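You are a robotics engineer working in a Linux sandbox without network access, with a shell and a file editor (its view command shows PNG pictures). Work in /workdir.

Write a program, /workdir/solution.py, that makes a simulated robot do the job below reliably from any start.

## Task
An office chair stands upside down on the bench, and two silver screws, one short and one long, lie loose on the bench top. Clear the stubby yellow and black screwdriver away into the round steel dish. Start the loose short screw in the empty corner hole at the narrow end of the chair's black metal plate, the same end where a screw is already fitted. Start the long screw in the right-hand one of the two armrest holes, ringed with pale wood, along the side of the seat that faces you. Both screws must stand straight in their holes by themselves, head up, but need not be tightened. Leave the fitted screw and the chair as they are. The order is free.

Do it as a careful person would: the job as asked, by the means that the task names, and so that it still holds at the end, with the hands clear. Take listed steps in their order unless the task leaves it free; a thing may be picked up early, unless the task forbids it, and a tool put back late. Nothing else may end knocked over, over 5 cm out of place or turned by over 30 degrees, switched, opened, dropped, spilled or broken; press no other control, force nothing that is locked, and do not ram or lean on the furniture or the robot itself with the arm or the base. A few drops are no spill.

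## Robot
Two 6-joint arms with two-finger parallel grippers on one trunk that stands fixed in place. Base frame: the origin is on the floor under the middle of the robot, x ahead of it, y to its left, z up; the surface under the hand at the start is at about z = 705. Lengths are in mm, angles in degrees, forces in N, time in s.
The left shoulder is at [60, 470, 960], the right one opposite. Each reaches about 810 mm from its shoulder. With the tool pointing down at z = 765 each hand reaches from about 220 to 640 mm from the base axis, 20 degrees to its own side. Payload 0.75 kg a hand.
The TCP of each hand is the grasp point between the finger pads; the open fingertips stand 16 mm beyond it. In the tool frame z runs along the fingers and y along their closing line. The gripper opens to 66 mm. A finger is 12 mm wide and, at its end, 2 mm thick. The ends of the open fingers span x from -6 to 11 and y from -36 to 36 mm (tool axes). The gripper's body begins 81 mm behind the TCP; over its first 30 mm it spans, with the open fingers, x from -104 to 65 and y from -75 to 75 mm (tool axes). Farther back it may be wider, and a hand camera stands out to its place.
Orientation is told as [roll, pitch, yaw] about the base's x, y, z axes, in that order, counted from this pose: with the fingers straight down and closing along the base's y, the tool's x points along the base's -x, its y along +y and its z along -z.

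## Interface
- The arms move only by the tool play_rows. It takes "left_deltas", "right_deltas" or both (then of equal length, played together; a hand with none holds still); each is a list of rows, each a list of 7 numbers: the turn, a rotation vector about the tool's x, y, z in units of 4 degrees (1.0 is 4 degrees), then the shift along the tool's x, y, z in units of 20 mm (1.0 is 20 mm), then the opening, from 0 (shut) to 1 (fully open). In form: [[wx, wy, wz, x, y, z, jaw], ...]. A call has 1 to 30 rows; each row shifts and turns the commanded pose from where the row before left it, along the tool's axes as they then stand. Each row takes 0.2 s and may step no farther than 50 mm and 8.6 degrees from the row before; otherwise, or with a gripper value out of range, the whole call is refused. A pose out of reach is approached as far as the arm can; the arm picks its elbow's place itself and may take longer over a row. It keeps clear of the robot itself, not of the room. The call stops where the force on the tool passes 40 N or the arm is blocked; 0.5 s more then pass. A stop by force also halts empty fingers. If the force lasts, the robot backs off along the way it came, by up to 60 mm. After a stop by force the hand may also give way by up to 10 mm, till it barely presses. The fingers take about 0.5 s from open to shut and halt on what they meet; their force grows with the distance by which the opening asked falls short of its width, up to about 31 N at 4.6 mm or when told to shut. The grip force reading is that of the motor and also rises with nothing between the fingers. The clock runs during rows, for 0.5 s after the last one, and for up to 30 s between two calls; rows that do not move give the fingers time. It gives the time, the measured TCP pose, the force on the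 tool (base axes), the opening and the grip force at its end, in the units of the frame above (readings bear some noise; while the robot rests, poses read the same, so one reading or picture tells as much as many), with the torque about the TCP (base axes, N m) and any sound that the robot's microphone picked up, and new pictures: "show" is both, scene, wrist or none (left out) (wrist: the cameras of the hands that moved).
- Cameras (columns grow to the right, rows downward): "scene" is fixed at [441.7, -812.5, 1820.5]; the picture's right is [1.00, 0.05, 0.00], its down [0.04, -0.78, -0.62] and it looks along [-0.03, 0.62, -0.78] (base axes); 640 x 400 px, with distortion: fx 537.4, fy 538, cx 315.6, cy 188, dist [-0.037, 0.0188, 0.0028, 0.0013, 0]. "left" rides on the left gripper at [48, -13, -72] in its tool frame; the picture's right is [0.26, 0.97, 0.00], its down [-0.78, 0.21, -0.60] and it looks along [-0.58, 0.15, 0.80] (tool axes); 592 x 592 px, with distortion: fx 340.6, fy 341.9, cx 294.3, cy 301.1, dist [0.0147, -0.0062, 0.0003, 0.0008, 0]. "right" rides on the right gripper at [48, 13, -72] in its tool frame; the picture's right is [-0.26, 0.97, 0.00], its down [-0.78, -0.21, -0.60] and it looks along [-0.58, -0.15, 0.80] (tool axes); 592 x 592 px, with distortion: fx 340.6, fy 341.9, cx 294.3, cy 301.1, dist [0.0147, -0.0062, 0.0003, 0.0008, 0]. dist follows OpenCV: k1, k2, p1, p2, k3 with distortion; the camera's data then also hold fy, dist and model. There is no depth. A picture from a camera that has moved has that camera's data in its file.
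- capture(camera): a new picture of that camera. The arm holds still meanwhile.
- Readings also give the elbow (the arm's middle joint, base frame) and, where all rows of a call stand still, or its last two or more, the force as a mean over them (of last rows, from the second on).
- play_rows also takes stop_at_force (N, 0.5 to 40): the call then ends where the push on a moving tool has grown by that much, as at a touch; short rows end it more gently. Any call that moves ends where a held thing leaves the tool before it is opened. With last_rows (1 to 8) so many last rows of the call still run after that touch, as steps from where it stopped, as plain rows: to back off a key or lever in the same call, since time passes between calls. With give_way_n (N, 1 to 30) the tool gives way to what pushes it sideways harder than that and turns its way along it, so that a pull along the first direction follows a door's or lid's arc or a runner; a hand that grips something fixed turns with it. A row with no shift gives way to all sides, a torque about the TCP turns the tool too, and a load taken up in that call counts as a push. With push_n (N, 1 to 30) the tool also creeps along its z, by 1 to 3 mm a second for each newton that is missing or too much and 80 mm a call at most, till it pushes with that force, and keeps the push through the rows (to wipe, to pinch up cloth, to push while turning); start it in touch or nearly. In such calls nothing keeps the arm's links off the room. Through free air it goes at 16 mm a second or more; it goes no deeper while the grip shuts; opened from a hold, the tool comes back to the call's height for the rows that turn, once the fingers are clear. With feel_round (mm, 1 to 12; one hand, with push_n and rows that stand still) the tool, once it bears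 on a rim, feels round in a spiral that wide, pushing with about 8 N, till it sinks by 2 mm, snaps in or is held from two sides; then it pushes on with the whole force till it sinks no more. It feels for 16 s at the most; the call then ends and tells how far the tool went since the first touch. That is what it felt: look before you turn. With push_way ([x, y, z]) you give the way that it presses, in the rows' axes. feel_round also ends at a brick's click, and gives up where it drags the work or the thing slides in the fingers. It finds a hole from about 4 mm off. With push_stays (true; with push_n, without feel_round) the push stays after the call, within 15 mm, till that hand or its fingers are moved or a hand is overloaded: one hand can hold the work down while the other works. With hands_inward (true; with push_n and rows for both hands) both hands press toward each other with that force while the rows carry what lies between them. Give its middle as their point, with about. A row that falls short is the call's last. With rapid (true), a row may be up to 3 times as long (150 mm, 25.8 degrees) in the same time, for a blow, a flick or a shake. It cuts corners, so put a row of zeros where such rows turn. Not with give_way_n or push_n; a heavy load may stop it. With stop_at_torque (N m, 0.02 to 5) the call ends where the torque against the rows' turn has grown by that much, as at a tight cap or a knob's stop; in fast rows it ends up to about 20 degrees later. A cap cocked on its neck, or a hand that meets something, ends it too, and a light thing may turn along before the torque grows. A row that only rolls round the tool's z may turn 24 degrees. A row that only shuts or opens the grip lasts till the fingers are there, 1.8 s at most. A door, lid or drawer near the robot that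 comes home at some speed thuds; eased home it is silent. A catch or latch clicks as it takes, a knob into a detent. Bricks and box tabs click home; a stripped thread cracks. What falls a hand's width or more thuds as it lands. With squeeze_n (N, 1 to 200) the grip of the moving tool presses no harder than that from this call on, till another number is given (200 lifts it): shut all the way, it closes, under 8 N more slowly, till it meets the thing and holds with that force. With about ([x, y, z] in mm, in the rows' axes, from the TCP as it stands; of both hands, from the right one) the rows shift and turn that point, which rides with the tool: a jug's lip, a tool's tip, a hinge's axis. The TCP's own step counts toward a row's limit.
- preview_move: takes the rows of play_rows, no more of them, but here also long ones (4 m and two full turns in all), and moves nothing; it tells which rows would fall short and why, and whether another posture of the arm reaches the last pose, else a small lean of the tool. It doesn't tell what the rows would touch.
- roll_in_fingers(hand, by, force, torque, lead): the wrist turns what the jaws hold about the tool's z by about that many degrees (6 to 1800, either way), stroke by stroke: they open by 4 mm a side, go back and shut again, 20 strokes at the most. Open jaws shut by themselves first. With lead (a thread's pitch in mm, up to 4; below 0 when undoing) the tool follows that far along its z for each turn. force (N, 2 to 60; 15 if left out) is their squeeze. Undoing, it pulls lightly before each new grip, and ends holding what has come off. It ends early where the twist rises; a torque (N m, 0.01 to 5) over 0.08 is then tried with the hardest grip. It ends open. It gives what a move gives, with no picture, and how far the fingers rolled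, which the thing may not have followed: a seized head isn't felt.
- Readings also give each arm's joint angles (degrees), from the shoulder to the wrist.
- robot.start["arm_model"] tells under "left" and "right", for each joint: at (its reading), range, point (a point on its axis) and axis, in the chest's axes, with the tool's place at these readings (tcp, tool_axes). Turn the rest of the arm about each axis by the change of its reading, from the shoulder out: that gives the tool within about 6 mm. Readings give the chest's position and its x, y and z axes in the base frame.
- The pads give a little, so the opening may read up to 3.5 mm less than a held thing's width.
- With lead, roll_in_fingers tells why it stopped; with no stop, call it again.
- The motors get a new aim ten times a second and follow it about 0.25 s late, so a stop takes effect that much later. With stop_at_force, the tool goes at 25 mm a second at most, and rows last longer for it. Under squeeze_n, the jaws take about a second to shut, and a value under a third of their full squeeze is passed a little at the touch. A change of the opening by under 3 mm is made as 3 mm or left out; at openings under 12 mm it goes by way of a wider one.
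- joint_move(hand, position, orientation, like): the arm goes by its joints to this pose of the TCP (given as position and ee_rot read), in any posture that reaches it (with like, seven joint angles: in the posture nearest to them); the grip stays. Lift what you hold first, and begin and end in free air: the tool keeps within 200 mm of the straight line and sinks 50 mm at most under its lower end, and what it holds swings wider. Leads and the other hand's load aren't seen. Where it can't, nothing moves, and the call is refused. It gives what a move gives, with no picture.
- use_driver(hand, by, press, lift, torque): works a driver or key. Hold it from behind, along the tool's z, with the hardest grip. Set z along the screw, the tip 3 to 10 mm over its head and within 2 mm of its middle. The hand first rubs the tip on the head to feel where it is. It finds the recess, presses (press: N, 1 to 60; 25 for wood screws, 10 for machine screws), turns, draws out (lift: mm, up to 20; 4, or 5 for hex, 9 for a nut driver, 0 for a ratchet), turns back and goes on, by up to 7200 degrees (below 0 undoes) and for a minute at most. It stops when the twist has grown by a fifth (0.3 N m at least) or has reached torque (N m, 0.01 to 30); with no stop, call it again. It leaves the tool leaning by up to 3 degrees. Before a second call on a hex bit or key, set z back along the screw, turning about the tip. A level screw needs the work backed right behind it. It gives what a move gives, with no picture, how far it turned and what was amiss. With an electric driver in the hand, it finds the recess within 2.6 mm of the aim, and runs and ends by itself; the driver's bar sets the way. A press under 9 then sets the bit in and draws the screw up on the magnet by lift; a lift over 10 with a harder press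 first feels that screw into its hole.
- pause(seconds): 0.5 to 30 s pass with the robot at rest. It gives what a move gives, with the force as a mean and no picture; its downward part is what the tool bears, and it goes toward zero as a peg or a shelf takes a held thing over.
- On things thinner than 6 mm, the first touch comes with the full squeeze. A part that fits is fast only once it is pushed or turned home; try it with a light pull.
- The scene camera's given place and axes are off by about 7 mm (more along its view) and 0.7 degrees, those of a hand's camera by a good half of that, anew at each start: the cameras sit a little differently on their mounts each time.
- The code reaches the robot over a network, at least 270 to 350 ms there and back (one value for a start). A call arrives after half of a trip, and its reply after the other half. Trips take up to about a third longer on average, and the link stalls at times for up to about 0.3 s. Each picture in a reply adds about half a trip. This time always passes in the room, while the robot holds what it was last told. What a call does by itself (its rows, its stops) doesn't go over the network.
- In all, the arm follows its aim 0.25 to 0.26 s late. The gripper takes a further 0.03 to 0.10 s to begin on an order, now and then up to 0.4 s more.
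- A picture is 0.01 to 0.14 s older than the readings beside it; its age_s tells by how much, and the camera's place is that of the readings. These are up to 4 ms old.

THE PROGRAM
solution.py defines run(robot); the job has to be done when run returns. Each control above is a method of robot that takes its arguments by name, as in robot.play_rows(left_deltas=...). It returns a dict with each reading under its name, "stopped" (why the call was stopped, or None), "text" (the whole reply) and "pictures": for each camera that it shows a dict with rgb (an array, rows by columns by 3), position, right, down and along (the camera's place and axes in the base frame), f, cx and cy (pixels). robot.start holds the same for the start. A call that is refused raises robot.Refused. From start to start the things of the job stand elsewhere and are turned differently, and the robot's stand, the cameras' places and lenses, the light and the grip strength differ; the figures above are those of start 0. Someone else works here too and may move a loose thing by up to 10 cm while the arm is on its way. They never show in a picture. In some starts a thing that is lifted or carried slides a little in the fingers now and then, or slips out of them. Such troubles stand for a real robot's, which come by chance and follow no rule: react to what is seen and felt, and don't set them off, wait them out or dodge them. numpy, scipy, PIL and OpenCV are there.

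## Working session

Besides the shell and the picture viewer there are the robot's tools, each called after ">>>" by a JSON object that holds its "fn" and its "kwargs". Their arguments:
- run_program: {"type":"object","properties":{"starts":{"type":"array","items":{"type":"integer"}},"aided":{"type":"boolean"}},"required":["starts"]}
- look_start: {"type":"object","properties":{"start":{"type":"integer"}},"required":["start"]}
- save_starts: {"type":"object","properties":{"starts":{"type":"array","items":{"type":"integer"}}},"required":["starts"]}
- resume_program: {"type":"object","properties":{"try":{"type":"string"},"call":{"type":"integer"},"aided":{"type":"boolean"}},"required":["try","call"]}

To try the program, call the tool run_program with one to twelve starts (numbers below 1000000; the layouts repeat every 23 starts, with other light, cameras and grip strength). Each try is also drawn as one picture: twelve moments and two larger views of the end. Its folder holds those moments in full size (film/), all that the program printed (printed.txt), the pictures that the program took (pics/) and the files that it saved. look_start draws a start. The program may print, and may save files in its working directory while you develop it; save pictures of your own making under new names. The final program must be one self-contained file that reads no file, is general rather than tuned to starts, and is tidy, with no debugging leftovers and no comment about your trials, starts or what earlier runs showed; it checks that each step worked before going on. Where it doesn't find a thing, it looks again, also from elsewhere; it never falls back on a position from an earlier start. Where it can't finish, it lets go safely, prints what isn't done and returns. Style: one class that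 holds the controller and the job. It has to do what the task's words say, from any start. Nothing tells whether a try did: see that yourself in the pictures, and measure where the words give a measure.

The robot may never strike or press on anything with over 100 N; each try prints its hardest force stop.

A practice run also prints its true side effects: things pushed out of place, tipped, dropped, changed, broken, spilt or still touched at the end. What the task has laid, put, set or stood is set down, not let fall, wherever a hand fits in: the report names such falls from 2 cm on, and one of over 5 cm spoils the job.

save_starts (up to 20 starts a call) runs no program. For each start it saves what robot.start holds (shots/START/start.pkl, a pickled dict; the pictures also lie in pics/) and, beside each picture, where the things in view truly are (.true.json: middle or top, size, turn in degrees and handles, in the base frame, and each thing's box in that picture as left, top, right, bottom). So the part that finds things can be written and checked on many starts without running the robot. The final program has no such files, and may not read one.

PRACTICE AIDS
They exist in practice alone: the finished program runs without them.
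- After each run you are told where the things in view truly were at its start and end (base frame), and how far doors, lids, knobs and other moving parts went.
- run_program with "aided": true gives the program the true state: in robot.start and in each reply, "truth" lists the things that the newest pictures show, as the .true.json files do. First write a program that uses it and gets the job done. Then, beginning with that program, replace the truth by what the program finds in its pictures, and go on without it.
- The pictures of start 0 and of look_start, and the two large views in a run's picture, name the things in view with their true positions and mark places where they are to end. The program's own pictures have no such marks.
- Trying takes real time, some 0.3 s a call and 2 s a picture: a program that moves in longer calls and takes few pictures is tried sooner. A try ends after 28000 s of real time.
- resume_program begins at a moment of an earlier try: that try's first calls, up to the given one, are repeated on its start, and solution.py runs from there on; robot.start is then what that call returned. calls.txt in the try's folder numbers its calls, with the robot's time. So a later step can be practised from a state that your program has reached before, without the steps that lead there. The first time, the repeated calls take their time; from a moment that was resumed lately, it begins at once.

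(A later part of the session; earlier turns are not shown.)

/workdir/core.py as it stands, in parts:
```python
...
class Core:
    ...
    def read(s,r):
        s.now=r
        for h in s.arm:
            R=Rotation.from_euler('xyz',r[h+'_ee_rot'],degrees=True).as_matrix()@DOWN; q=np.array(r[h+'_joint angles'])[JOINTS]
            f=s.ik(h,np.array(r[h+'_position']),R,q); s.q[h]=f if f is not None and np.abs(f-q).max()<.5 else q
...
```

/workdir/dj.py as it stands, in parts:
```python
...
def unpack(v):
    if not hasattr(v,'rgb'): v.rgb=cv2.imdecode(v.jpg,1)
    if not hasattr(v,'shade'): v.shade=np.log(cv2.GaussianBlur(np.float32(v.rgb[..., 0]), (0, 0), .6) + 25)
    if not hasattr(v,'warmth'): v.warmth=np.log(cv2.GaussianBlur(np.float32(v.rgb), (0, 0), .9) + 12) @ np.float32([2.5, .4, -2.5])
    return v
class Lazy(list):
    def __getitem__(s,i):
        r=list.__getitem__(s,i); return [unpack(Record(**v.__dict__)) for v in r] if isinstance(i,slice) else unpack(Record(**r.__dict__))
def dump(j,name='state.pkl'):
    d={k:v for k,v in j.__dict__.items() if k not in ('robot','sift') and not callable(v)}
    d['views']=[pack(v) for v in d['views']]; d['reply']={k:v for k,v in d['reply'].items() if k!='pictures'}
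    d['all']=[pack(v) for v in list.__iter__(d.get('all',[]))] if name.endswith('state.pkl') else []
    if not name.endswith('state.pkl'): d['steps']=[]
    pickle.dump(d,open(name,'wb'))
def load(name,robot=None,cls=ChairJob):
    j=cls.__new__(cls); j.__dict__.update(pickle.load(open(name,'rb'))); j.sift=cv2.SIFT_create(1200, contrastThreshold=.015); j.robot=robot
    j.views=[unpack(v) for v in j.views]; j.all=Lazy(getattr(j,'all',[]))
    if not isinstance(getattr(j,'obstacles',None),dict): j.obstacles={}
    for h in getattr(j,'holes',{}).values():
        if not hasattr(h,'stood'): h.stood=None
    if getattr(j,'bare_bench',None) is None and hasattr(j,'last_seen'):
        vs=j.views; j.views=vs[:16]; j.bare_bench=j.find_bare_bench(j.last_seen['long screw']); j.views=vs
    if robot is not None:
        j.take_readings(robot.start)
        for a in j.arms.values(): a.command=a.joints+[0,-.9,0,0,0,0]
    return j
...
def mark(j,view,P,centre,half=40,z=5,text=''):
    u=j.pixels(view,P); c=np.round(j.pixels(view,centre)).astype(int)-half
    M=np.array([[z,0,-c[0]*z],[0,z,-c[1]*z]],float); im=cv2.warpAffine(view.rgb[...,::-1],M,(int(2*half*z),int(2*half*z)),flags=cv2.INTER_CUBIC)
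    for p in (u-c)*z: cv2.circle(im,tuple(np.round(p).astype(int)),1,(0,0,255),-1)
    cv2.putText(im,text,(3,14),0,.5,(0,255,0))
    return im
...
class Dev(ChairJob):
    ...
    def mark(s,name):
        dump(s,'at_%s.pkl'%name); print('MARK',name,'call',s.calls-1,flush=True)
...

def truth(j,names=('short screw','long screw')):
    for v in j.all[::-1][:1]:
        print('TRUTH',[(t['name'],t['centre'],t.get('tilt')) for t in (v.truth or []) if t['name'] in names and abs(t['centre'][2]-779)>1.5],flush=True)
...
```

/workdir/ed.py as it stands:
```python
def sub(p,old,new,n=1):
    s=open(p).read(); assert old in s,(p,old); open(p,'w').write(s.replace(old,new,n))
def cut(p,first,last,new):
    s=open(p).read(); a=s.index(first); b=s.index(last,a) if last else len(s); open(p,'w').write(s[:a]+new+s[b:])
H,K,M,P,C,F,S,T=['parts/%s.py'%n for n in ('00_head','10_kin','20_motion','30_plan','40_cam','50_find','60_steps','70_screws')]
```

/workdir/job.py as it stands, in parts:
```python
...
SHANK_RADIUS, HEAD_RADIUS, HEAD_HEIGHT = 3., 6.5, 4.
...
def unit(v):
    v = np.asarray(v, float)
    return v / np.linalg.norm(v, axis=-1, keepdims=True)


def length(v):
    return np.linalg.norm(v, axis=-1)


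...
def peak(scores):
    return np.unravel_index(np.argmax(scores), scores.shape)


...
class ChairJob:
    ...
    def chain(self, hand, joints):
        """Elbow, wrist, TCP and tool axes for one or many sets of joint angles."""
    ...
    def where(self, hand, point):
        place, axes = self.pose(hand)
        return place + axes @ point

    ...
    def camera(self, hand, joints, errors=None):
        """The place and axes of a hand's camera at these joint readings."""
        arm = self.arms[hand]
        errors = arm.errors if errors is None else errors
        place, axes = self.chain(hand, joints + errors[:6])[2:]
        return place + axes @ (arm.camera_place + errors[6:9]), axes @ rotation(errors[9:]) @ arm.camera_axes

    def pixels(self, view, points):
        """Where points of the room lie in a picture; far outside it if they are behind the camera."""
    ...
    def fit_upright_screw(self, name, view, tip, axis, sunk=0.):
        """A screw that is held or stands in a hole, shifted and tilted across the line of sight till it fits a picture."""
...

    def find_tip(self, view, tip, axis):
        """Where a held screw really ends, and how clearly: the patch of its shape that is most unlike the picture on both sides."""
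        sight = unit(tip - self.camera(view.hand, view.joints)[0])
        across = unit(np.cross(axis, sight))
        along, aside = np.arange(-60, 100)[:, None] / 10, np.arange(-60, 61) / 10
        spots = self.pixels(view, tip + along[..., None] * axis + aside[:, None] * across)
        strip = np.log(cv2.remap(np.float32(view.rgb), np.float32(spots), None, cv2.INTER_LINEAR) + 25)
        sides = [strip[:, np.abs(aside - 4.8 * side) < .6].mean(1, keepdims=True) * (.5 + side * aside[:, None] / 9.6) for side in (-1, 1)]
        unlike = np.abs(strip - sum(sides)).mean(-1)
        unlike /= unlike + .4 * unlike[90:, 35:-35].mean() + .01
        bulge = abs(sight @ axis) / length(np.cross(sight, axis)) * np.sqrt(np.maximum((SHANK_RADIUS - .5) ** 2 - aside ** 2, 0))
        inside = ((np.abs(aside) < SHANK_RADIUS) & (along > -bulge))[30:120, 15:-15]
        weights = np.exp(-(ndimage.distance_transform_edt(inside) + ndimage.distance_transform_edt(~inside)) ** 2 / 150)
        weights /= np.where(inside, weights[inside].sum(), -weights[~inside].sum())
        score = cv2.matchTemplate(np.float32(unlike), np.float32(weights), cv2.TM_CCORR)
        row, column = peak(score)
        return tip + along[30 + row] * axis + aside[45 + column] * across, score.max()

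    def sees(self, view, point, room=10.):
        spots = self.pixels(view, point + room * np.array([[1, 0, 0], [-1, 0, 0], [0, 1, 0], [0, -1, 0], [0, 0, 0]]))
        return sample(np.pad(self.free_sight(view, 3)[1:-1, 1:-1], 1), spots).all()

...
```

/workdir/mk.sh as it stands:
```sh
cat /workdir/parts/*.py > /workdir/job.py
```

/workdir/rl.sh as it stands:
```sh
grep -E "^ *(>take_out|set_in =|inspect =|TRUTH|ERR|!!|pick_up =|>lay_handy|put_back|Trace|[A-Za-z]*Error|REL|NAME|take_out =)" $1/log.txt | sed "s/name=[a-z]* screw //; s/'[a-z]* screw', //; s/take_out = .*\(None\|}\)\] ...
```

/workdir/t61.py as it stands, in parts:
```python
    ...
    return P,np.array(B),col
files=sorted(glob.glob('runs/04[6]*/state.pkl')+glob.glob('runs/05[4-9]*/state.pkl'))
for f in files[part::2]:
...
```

View /workdir/m.png

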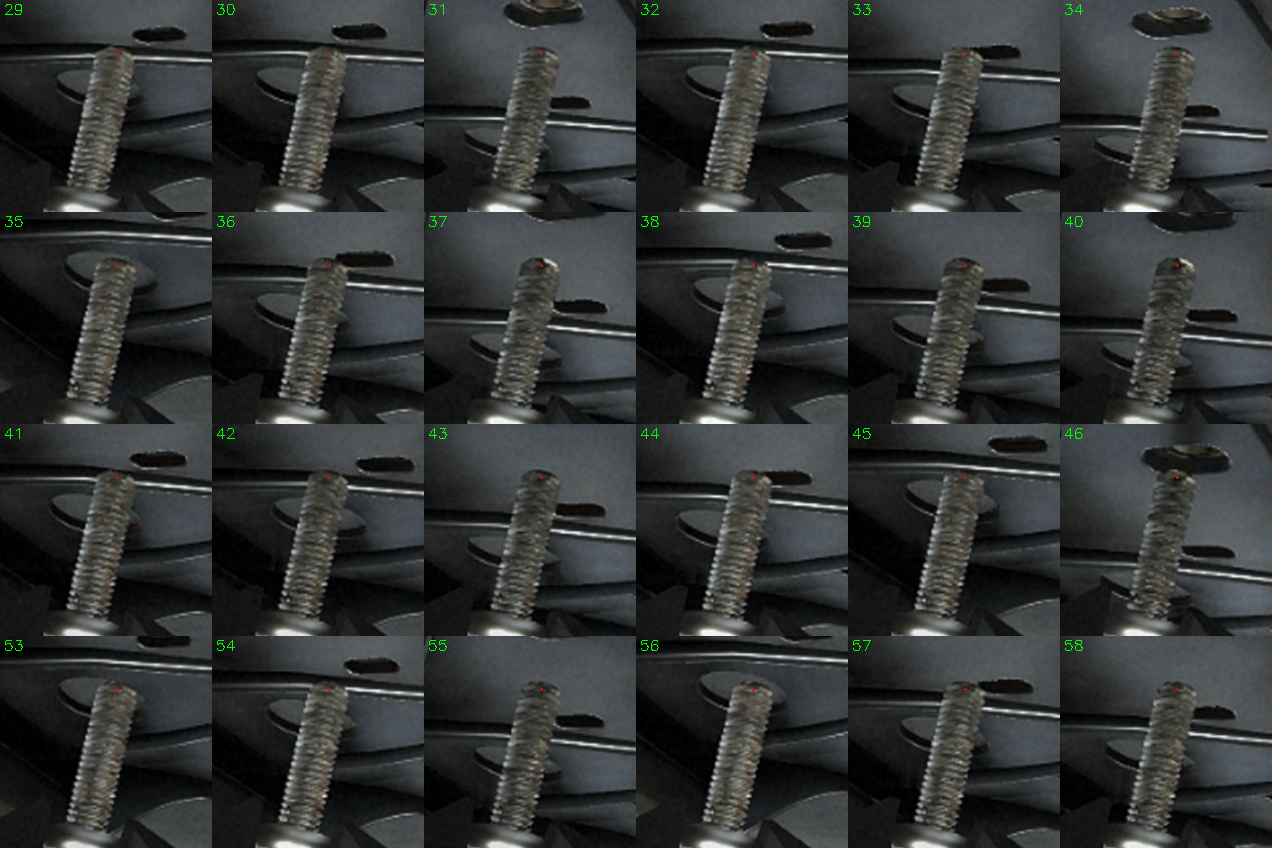

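```bash
cd /workdir; cat > t65.py <<'E'
# collects hover groups
from dj import *
import glob,re
out=[]
for f in sorted(glob.glob('runs/04[6]*/state.pkl')+glob.glob('runs/05[4-9]*/state.pkl')):
    log=open(f.replace('state.pkl','log.txt')).read().split('\n')
    j=load(f); ns=[]; name=None; k=0
    for l in log:
        m=re.search(r'fit_upright_screw\[<view \w+ (\d+)>',l)
        if m: ns.append(int(m.group(1)))
        if '>set_in' in l or 'inspect =' in l: ns=[]
        m=re.search(r'HOLD (\[.*?\]) (\[.*?\])',l)
        if m and ns:
            tip,ax=np.array(eval(m.group(1))),unit(eval(m.group(2)))
            if max(ns)<len(j.all):
                vs=[list.__getitem__(j.all,n) for n in ns]
                out.append(Record(run=f.split('/')[1],views=vs,tip=tip,axis=ax,arms=j.arms,name='short screw' if length(tip)<37.5 else 'long screw')); k+=1
            ns=[]
    print(f,k,sum(o.name=='short screw' for o in out))
pickle.dump(out,open('hovers.pkl','wb'))
E
python t65.py; ls -la hovers.pkl
```

```text
runs/046_start1/state.pkl 23 21
runs/046_start14/state.pkl 12 26
runs/046_start2/state.pkl 11 35
runs/046_start3/state.pkl 68 99
runs/046_start4/state.pkl 32 111
runs/046_start9/state.pkl 48 153
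runs/054_start1/state.pkl 15 168
runs/055_start25/state.pkl 17 180
runs/055_start26/state.pkl 7 183
runs/055_start28/state.pkl 118 195
runs/055_start32/state.pkl 38 224
runs/056_start28/state.pkl 0 224
runs/057_start28/state.pkl 0 224
runs/058_start28/state.pkl 0 224
runs/059_start1/state.pkl 0 224
runs/059_start13/state.pkl 14 238
runs/059_start6/state.pkl 21 238
runs/059_start7/state.pkl 21 238
-rw-r--r-- 1 agent agent 224667525 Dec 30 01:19 hovers.pkl
```

```bash
cd /workdir; cat > t66.py <<'E'
from dj import *
G=pickle.load(open('hovers.pkl','rb'))
j=load('runs/059_start13/at_c145.pkl')
print(np.bincount([len(g.views) for g in G]))
rng=np.random.default_rng(0); res=[]
for g in [G[i] for i in rng.permutation(len(G))[:150]]:
    if len(g.views)<3: continue
    j.arms=g.arms; vs=[unpack(Record(**v.__dict__)) for v in g.views]; v=vs[-1]
    j.arms[v.hand].errors=v.errors
    p,R=j.chain(v.hand,v.joints+v.errors[:6])[2:]
    r=Record(g=g)
    for key,f in ('med',np.median),('mean',np.mean):
        m=Record(**v.__dict__); m.rgb=f([u.rgb for u in vs],axis=0).astype(np.uint8); del m.shade,m.warmth; unpack(m)
        fit=j.fit_upright_screw(g.name,m,p+R@g.tip,R@g.axis); tip,cl=j.find_tip(m,fit.tip,fit.axis)
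        setattr(r,key,Record(fit=fit.score,cl=cl,d=length(j.pixels(m,tip)-j.pixels(m,p+R@g.tip)),im=mark(j,m,tip[None],p+R@g.tip,half=26,z=3,text='%.2f %.2f'%(fit.score,cl))))
    res.append(r)
for key in 'med','mean':
    for a in 'fit','cl','d': print(key,a,np.percentile([getattr(getattr(r,key),a) for r in res],[0,5,25,50,75,95,100]))
w=sorted(res,key=lambda r:r.med.cl)[:8]+sorted(res,key=lambda r:-r.med.d)[:8]
cv2.imwrite('m.png',np.vstack([np.hstack([getattr(r,key).im for r in w[k:k+8]]) for k in (0,8) for key in ('med','mean')]))
E
python t66.py
```

```text
[  0 132   0 170  39   0 104]
med fit [0.08 0.13 0.16 0.19 0.24 0.31 0.33]
med cl [0.22 0.27 0.35 0.4  0.43 0.47 0.52]
med d [ 0.03  0.08  0.22  0.36  0.77 16.2  24.93]
mean fit [0.11 0.14 0.16 0.2  0.24 0.3  0.33]
mean cl [0.23 0.27 0.33 0.4  0.45 0.49 0.55]
mean d [ 0.03  0.06  0.19  0.34  1.08 16.1  24.87]
```

View /workdir/m.png

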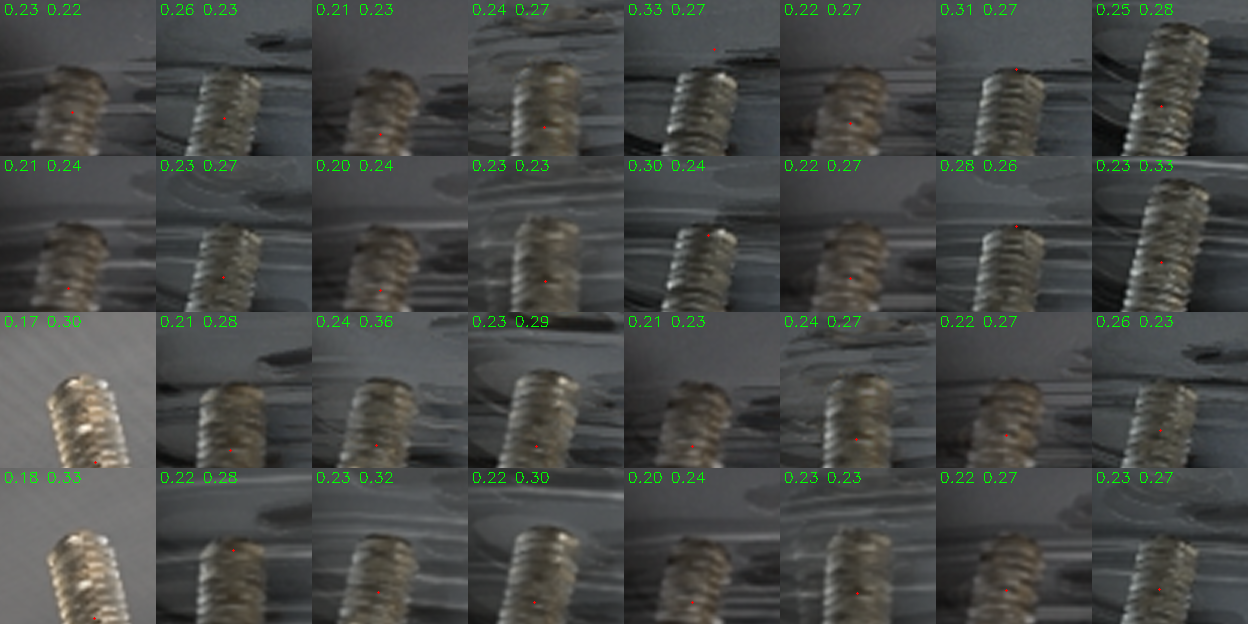

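```bash
cd /workdir; cat > t67.py <<'E'
from dj import *
G=pickle.load(open('hovers.pkl','rb'))
j=load('runs/059_start13/at_c145.pkl')
rng=np.random.default_rng(0); out=[]
for g in G:
    if len(g.views)<3: continue
    j.arms=g.arms; vs=[unpack(Record(**v.__dict__)) for v in g.views[-3:]]; v=vs[-1]
    j.arms[v.hand].errors=v.errors
    p,R=j.chain(v.hand,v.joints+v.errors[:6])[2:]
    m=Record(**v.__dict__); m.rgb=np.median([u.rgb for u in vs],axis=0).astype(np.uint8); del m.shade,m.warmth; unpack(m)
    fit=j.fit_upright_screw(g.name,m,p+R@g.tip,R@g.axis)
    tip,axis=fit.tip,fit.axis
    sight = unit(tip - j.camera(v.hand, v.joints)[0]); across = unit(np.cross(axis, sight))
    along, aside = np.arange(-60, 100)[:, None] / 10, np.arange(-60, 61) / 10
    spots = np.float32(j.pixels(v, tip + along[..., None] * axis + aside[:, None] * across))
    S=[cv2.remap(np.float32(u.rgb), spots, None, cv2.INTER_LINEAR).astype(np.float16) for u in vs]
    out.append(Record(run=g.run,name=g.name,S=S,slope=abs(sight @ axis) / length(np.cross(sight, axis)),raised=fit.raised,aside=fit.aside,fit=fit.score))
pickle.dump(out,open('strips.pkl','wb')); print(len(out))
E
python t67.py
cat > t68.py <<'E'
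from dj import *
D=pickle.load(open('strips.pkl','rb'))
along, aside = np.arange(-60, 100)[:, None] / 10, np.arange(-60, 61) / 10
def unl(strip,mode):
    strip=np.log(np.float32(strip)+25)
    if mode!='old': strip=cv2.GaussianBlur(strip,(0,0),2)
    sides = [strip[:, np.abs(aside - 4.8 * side) < .6].mean(1, keepdims=True) * (.5 + side * aside[:, None] / 9.6) for side in (-1, 1)]
    d=strip-sum(sides)
    if mode=='old': u=np.abs(d).mean(-1)
    elif mode[0]=='k': u=np.hypot(d.mean(-1),float(mode[1:])*(d[...,0]-d[...,2]))
    return u/(u+.4*u[90:,35:-35].mean()+.01)
def det(u,slope):
    bulge = slope * np.sqrt(np.maximum((SHANK_RADIUS - .5) ** 2 - aside ** 2, 0))
    inside = ((np.abs(aside) < SHANK_RADIUS) & (along > -bulge))[30:120, 15:-15]
    weights = np.exp(-(ndimage.distance_transform_edt(inside) + ndimage.distance_transform_edt(~inside)) ** 2 / 150)
    weights /= np.where(inside, weights[inside].sum(), -weights[~inside].sum())
    score = cv2.matchTemplate(np.float32(u), np.float32(weights), cv2.TM_CCORR)
    r,c=peak(score); prof=score.max(1); far=np.abs(np.arange(len(prof))-r)>10
    return along[30+r,0],aside[45+c],score.max(),score.max()-prof[far].max()
R={}
for mode in 'old','k3','k6','k10':
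  for comb in 'med','sum':
    r=np.array([det(unl(np.median(x.S,0),mode) if comb=='med' else np.mean([unl(s,mode) for s in x.S],0),x.slope) for x in D]); R[mode,comb]=r
ref=np.median([r[:,0] for r in R.values()],0)
for k,r in R.items(): print(k,'off>.6',(np.abs(r[:,0]-ref)>.6).sum(),'bias %.2f'%np.median(r[:,0]-ref),'cl',np.percentile(r[:,2],[0,5,50]),'margin',np.percentile(r[:,3],[0,5,25,50]))
key=(sys.argv[1],sys.argv[2]); r=R[key]
w=list(np.argsort(r[:,3])[:10])+list(np.argsort(-np.abs(r[:,0]-ref))[:10]); ims=[]
for i in w:
    x=D[i]; im=np.clip(np.median(x.S,0)*1.5,0,255).astype(np.uint8)[...,::-1].copy(); cv2.circle(im,(int(60+10*r[i,1]),int(60+10*r[i,0])),2,(0,0,255),-1)
    u=np.mean([unl(s,key[0]) for s in x.S],0) if key[1]=='sum' else unl(np.median(x.S,0),key[0])
    ims.append(np.vstack([im,np.uint8(np.dstack([u]*3)*255)]))
cv2.imwrite('m.png',np.vstack([np.hstack(ims[:10]),np.hstack(ims[10:])]))
E
python t68.py k6 sum
```

```text
313
('old', 'med') off>.6 44 bias 0.10 cl [0.16 0.25 0.39] margin [0.   0.01 0.06 0.08]
('old', 'sum') off>.6 26 bias 0.10 cl [0.2  0.23 0.37] margin [0.   0.01 0.05 0.08]
('k3', 'med') off>.6 9 bias 0.00 cl [0.25 0.28 0.39] margin [0.   0.01 0.06 0.07]
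('k3', 'sum') off>.6 6 bias 0.00 cl [0.22 0.27 0.38] margin [0.   0.02 0.05 0.07]
('k6', 'med') off>.6 7 bias 0.00 cl [0.23 0.29 0.39] margin [0.   0.02 0.06 0.07]
('k6', 'sum') off>.6 6 bias 0.00 cl [0.23 0.27 0.37] margin [0.   0.02 0.05 0.07]
('k10', 'med') off>.6 8 bias 0.00 cl [0.23 0.3  0.39] margin [0.   0.02 0.06 0.07]
('k10', 'sum') off>.6 8 bias 0.00 cl [0.23 0.28 0.37] margin [0.   0.02 0.05 0.07]
```

View /workdir/m.png

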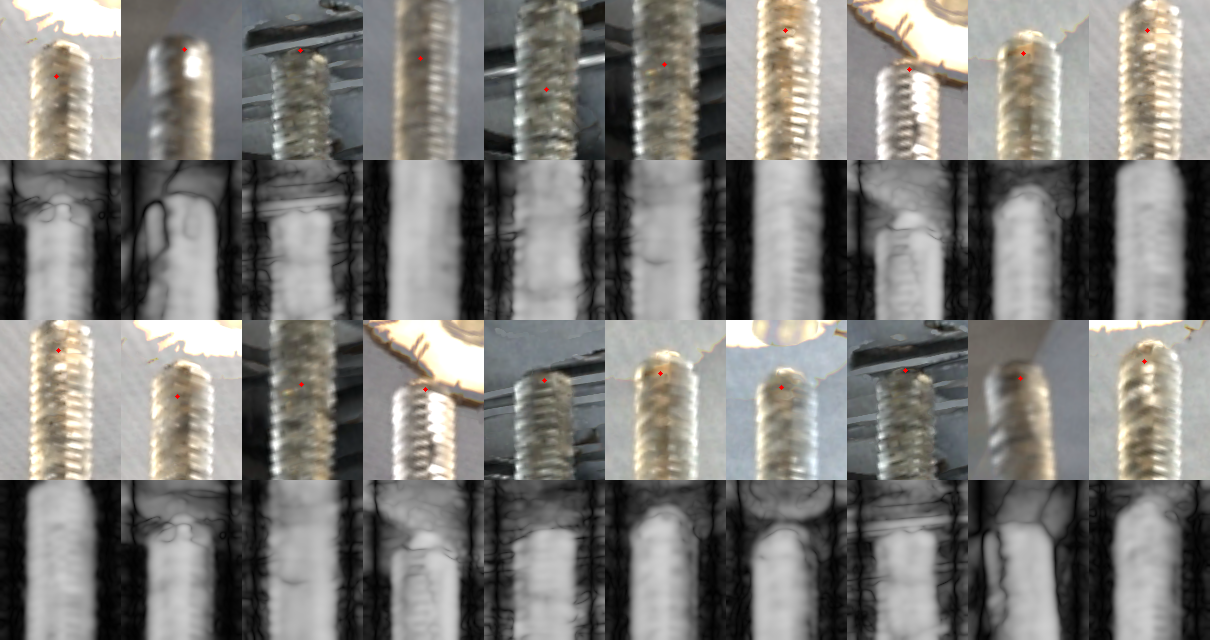

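```bash
cd /workdir; cp -r parts parts_v59; cat > e2.py <<'E'
from ed import *
cut(F,"    def find_tip(self","    def sees(self",'''    def find_tip(self, views, tip, axis):
        """Where a held screw really ends, and how clearly, given its place in the last of some pictures.

        It is the patch of the tip's shape that is most unlike what the pictures show on both sides of it.
        """
        sight = unit(tip - self.camera(views[-1].hand, views[-1].joints)[0])
        across = unit(np.cross(axis, sight))
        along, aside = np.arange(-90, 130)[:, None] / 10, np.arange(-60, 61) / 10
        spots = np.float32(self.pixels(views[-1], tip + along[..., None] * axis + aside[:, None] * across))
        strips = np.log([cv2.GaussianBlur(cv2.remap(np.float32(view.rgb), spots, None, cv2.INTER_LINEAR), (0, 0), 2) + 25 for view in views])
        strips -= sum(strips[:, :, np.abs(aside - 4.8 * side) < .6].mean(2, keepdims=True) * (.5 + side * aside[:, None] / 9.6) for side in (-1, 1))
        unlike = np.hypot(strips.mean(-1), 4 * (strips[..., 0] - strips[..., 2]))
        unlike = COMB(unlike / (unlike + .4 * unlike[:, 140:, 35:-35].mean() + .01), axis=0)
        bulge = abs(sight @ axis) / length(np.cross(sight, axis)) * np.sqrt(np.maximum((SHANK_RADIUS - .5) ** 2 - aside ** 2, 0))
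        inside = ((np.abs(aside) < SHANK_RADIUS) & (along > -bulge))[60:150, 15:-15]
        weights = np.exp(-(ndimage.distance_transform_edt(inside) + ndimage.distance_transform_edt(~inside)) ** 2 / 150)
        weights /= np.where(inside, weights[inside].sum(), -weights[~inside].sum())
        score = cv2.matchTemplate(np.float32(unlike), np.float32(weights), cv2.TM_CCORR)
        row, column = peak(score)
        return tip + along[30 + row] * axis + aside[45 + column] * across, score.max()

''')
E
python e2.py; sh mk.sh; cat > t69.py <<'E'
from dj import *
G=pickle.load(open('hovers.pkl','rb'))
j=load('runs/059_start13/at_c145.pkl')
rng=np.random.default_rng(0); res=[]
for g in G:
    if len(g.views)<3: continue
    j.arms=g.arms; vs=[unpack(Record(**v.__dict__)) for v in g.views[-3:]]; v=vs[-1]
    j.arms[v.hand].errors=v.errors
    p,R=j.chain(v.hand,v.joints+v.errors[:6])[2:]
    t0=p+R@(g.tip+g.axis*rng.uniform(-2,2)+[0,rng.uniform(-1,1),0])
    fit=j.fit_upright_screw(g.name,v,t0,R@g.axis); r=Record(g=g,fit=fit)
    for key,f in ('min',np.min),('mean',np.mean),('med',np.median):
        job.COMB=f
        tip,cl=j.find_tip(vs,fit.tip-fit.raised*R@g.axis,fit.axis)
        setattr(r,key,Record(cl=cl,u=j.pixels(v,tip),d=length(j.pixels(v,tip)-j.pixels(v,p+R@g.tip)),im=mark(j,v,tip[None],p+R@g.tip,half=26,z=3,text='%.2f %.2f'%(fit.score,cl))))
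    res.append(r)
print('fit',np.percentile([r.fit.score for r in res],[0,2,5,50]))
for key in 'min','mean','med':
    for a in 'cl','d': print(key,a,np.percentile([getattr(getattr(r,key),a) for r in res],[0,2,5,25,50,75,90,95,98,100]))
w=sorted(res,key=lambda r:-length(r.min.u-r.mean.u))[:8]+sorted(res,key=lambda r:-r.min.d)[:8]
cv2.imwrite('m.png',np.vstack([np.hstack([getattr(r,key).im for r in w[k:k+8]]) for k in (0,8) for key in ('min','mean')]))
E
python t69.py
```

```text
fit [0.07 0.11 0.12 0.19]
min cl [0.18 0.29 0.32 0.37 0.4  0.42 0.44 0.45 0.45 0.48]
min d [ 0.04  0.09  0.15  0.38  0.72  1.43  2.57  4.63 12.38 25.89]
mean cl [0.16 0.26 0.28 0.33 0.37 0.4  0.42 0.43 0.44 0.45]
mean d [ 0.04  0.11  0.16  0.44  0.81  1.47  2.49  5.22 21.2  31.4 ]
med cl [0.18 0.26 0.28 0.36 0.39 0.41 0.43 0.44 0.45 0.46]
med d [ 0.04  0.11  0.17  0.52  0.89  1.61  2.67  5.68 21.99 31.4 ]
```

View /workdir/m.png

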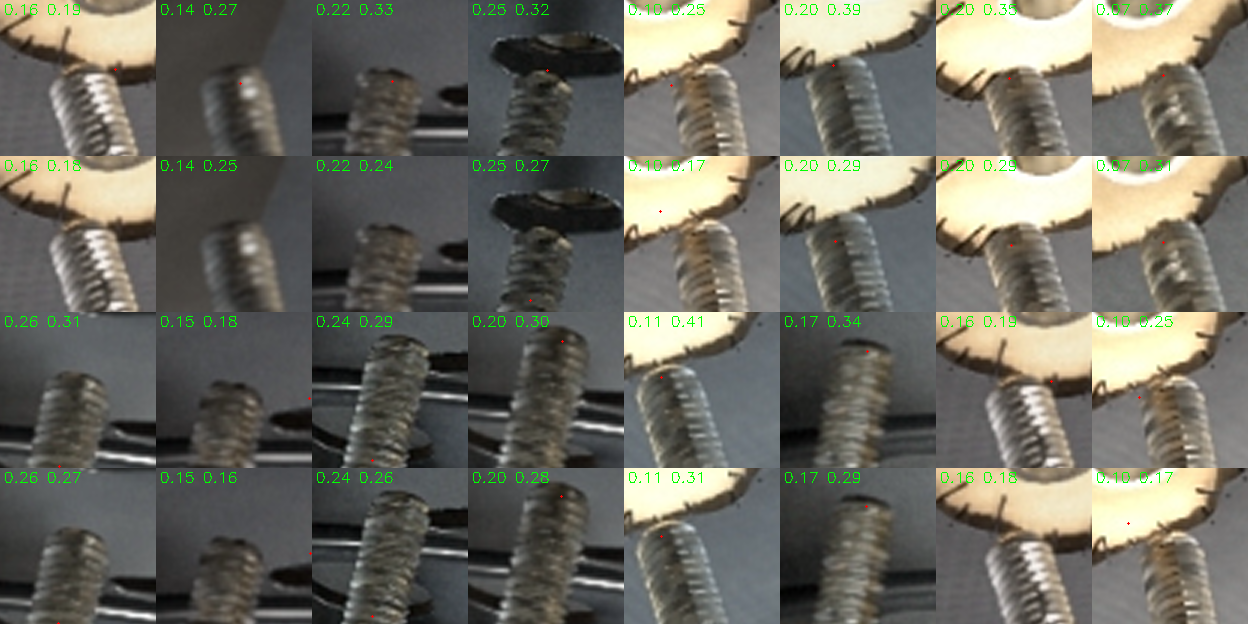

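```bash
cd /workdir; cat > t70.py <<'E'
from dj import *
G=pickle.load(open('hovers.pkl','rb'))
j=load('runs/059_start13/at_c145.pkl')
rng=np.random.default_rng(0); out=[]
for g in G:
    if len(g.views)<3: continue
    j.arms=g.arms; vs=[unpack(Record(**v.__dict__)) for v in g.views[-3:]]; v=vs[-1]
    j.arms[v.hand].errors=v.errors
    p,R=j.chain(v.hand,v.joints+v.errors[:6])[2:]
    tip,axis=p+R@g.tip,R@g.axis
    sight = unit(tip - j.camera(v.hand, v.joints)[0]); across = unit(np.cross(axis, sight))
    off=rng.uniform(-1,1,2)*[2,1]
    along, aside = np.arange(-90, 130)[:, None] / 10, np.arange(-120, 121) / 10
    spots = np.float32(j.pixels(v, tip + (along[..., None]-off[0]) * axis + (aside[:, None]-off[1]) * across))
    S=[cv2.remap(u.rgb, spots, None, cv2.INTER_LINEAR) for u in vs]
    out.append(Record(run=g.run,name=g.name,S=S,slope=abs(sight @ axis) / length(np.cross(sight, axis)),off=off))
pickle.dump(out,open('strips.pkl','wb')); print(len(out))
E
python t70.py
cat > t71.py <<'E'
from dj import *
D=pickle.load(open('strips.pkl','rb'))
along, aside = np.arange(-90, 130)[:, None] / 10, np.arange(-120, 121) / 10
def unl(S,mode,k):
    s=np.log([cv2.GaussianBlur(np.float32(x),(0,0),2)+25 for x in S])
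    if mode=='rowmed': s=s-np.median(s[:,:,np.abs(aside)<9],axis=2,keepdims=True)
    if mode=='sides': s=s-sum(s[:,:,np.abs(aside-6*side)<.6].mean(2,keepdims=True)*(.5+side*aside[:,None]/12) for side in (-1,1))
    if mode=='near':
        d=[s-s[:,:,np.abs(aside-6*side)<.6].mean(2,keepdims=True) for side in (-1,1)]
        d.append((d[0]+d[1])/2)
        u=np.min([np.hypot(x.mean(-1),k*(x[...,0]-x[...,2])) for x in d],0)
    else: u=np.hypot(s.mean(-1),k*(s[...,0]-s[...,2]))
    u=u.min(0)[:,50:-50]
    return u/(u+.4*u[140:,45:-45].mean()+.01)
def det(u,slope,w=150):
    a=aside[75:-75]
    bulge = slope * np.sqrt(np.maximum((SHANK_RADIUS - .5) ** 2 - a ** 2, 0))
    inside = ((np.abs(a) < SHANK_RADIUS) & (along[60:150] > -bulge))
    weights = np.exp(-(ndimage.distance_transform_edt(inside) + ndimage.distance_transform_edt(~inside)) ** 2 / w)
    weights /= np.where(inside, weights[inside].sum(), -weights[~inside].sum())
    score = cv2.matchTemplate(np.float32(u), np.float32(weights), cv2.TM_CCORR)
    r,c=peak(score); prof=score.max(1); far=np.abs(np.arange(len(prof))-r)>10
    return along[30+r,0],aside[95+c],score.max(),score.max()-prof[far].max()
R={}
for mode in 'rowmed','sides','near':
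  for k in 3,6:
    R[mode,k]=np.array([det(unl(x.S,mode,k),x.slope) for x in D])
ref=np.median([r[:,:2] for r in R.values()],0); off=np.array([x.off for x in D])
for k,r in R.items(): print(k,'off>.6',(length(r[:,:2]-ref)>.6).sum(),(length(r[:,:2]-off)>1).sum(),'bias',np.median(r[:,:2]-off,0),'cl',np.percentile(r[:,2],[0,5,50]),'margin',np.percentile(r[:,3],[0,2,5,25,50]))
key=(sys.argv[1],int(sys.argv[2])); r=R[key]
w=list(np.argsort(r[:,3])[:9])+list(np.argsort(-length(r[:,:2]-off))[:9]); ims=[]
for i in w:
    x=D[i]; im=np.clip(x.S[-1][:,50:-50]*1.5,0,255).astype(np.uint8)[...,::-1].copy(); cv2.circle(im,(int(70+10*r[i,1]),int(90+10*r[i,0])),2,(0,0,255),-1)
    cv2.putText(im,'%.2f'%r[i,2],(2,14),0,.5,(0,255,0))
    ims.append(np.vstack([im,np.uint8(np.dstack([unl(x.S,*key)]*3)*255)]))
cv2.imwrite('m.png',np.vstack([np.hstack(ims[:9]),np.hstack(ims[9:])]))
E
python t71.py rowmed 3
```

```text
313
('rowmed', 3) off>.6 30 35 bias [-0.06 -0.04] cl [0.21 0.23 0.39] margin [0.   0.   0.01 0.05 0.08]
('rowmed', 6) off>.6 34 38 bias [-0.05 -0.05] cl [0.19 0.23 0.37] margin [0.   0.   0.01 0.04 0.07]
('sides', 3) off>.6 4 16 bias [-0.11 -0.03] cl [0.25 0.3  0.41] margin [0.   0.02 0.04 0.07 0.08]
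('sides', 6) off>.6 4 18 bias [-0.12 -0.03] cl [0.24 0.31 0.41] margin [0.   0.02 0.04 0.07 0.08]
('near', 3) off>.6 6 18 bias [-0.07  0.01] cl [0.26 0.31 0.42] margin [0.   0.01 0.02 0.06 0.08]
('near', 6) off>.6 11 20 bias [-0.07  0.01] cl [0.25 0.32 0.42] margin [0.   0.01 0.02 0.06 0.08]
```

View /workdir/m.png

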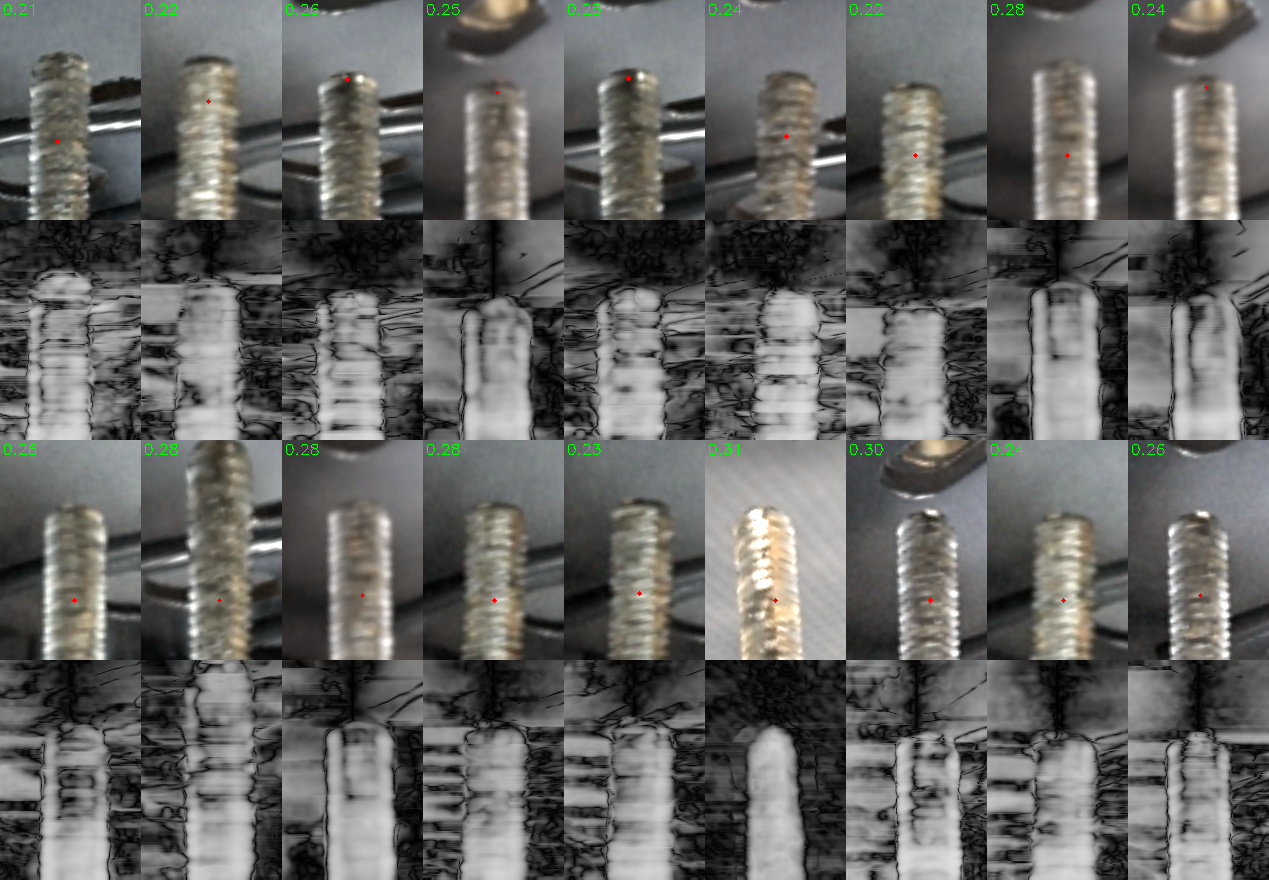

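```bash
cd /workdir; cat > t72.py <<'E'
from dj import *
D=pickle.load(open('strips.pkl','rb'))
along, aside = np.arange(-90, 130)[:, None] / 10, np.arange(-120, 121) / 10
def unl(S,k=4,sd=6):
    s=np.log([cv2.GaussianBlur(np.float32(x),(0,0),2)+25 for x in S])
    s=s-sum(s[:,:,np.abs(aside-sd*side)<.6].mean(2,keepdims=True)*(.5+side*aside[:,None]/2/sd) for side in (-1,1))
    u=np.hypot(s.mean(-1),k*(s[...,0]-s[...,2])).min(0)[:,50:-50]
    return u/(u+.4*u[140:,45:-45].mean()+.01)
def det(u,slope,mode):
    a=aside[75:-75]
    bulge = slope * np.sqrt(np.maximum((SHANK_RADIUS - .5) ** 2 - a ** 2, 0))
    shank=np.abs(a) < SHANK_RADIUS
    inside = (shank & (along[60:150] > -bulge))
    w = np.exp(-(ndimage.distance_transform_edt(inside) + ndimage.distance_transform_edt(~inside)) ** 2 / 150)
    m=lambda reg: cv2.matchTemplate(np.float32(u), np.float32(w*reg/(w*reg).sum()), cv2.TM_CCORR)
    if mode=='old': score=m(inside)-m(~inside)
    else: score=m(inside)-(1-mode)*m(~inside&~shank)-mode*m(~inside&shank)
    r,c=peak(score); prof=score.max(1); far=np.abs(np.arange(len(prof))-r)>10
    return along[30+r,0],aside[95+c],score.max(),score.max()-prof[far].max()
R={}
U=[unl(x.S) for x in D]
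for mode in 'old',.35,.5,.65:
    R[mode]=np.array([det(u,x.slope,mode) for u,x in zip(U,D)])
ref=np.median([r[:,:2] for r in R.values()],0); off=np.array([x.off for x in D])
for k,r in R.items(): print(k,'off>.6',(length(r[:,:2]-ref)>.6).sum(),(length(r[:,:2]-off)>1).sum(),'bias',np.median(r[:,:2]-off,0),'cl',np.percentile(r[:,2],[0,2,5,50]),'margin',np.percentile(r[:,3],[0,2,5,25,50]))
key=eval(sys.argv[1]); r=R[key]
w=list(np.argsort(r[:,2])[:9])+list(np.argsort(-length(r[:,:2]-off))[:18]); ims=[]
for i in w:
    x=D[i]; im=np.clip(x.S[-1][:,50:-50]*1.5,0,255).astype(np.uint8)[...,::-1].copy(); cv2.circle(im,(int(70+10*r[i,1]),int(90+10*r[i,0])),2,(0,0,255),-1)
    cv2.putText(im,'%.2f'%r[i,2],(2,14),0,.5,(0,255,0))
    ims.append(im)
cv2.imwrite('m.png',np.vstack([np.hstack(ims[k:k+9]) for k in (0,9,18)]))
E
python t72.py .5
```

```text
old off>.6 3 16 bias [-0.11 -0.03] cl [0.25 0.27 0.3  0.41] margin [0.01 0.02 0.04 0.07 0.08]
0.35 off>.6 3 16 bias [-0.12 -0.03] cl [0.25 0.27 0.31 0.41] margin [0.   0.02 0.04 0.07 0.08]
0.5 off>.6 3 16 bias [-0.2  -0.03] cl [0.21 0.28 0.31 0.42] margin [0.   0.03 0.05 0.1  0.11]
0.65 off>.6 7 18 bias [-0.27 -0.03] cl [0.17 0.28 0.32 0.42] margin [0.   0.04 0.06 0.1  0.12]
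```

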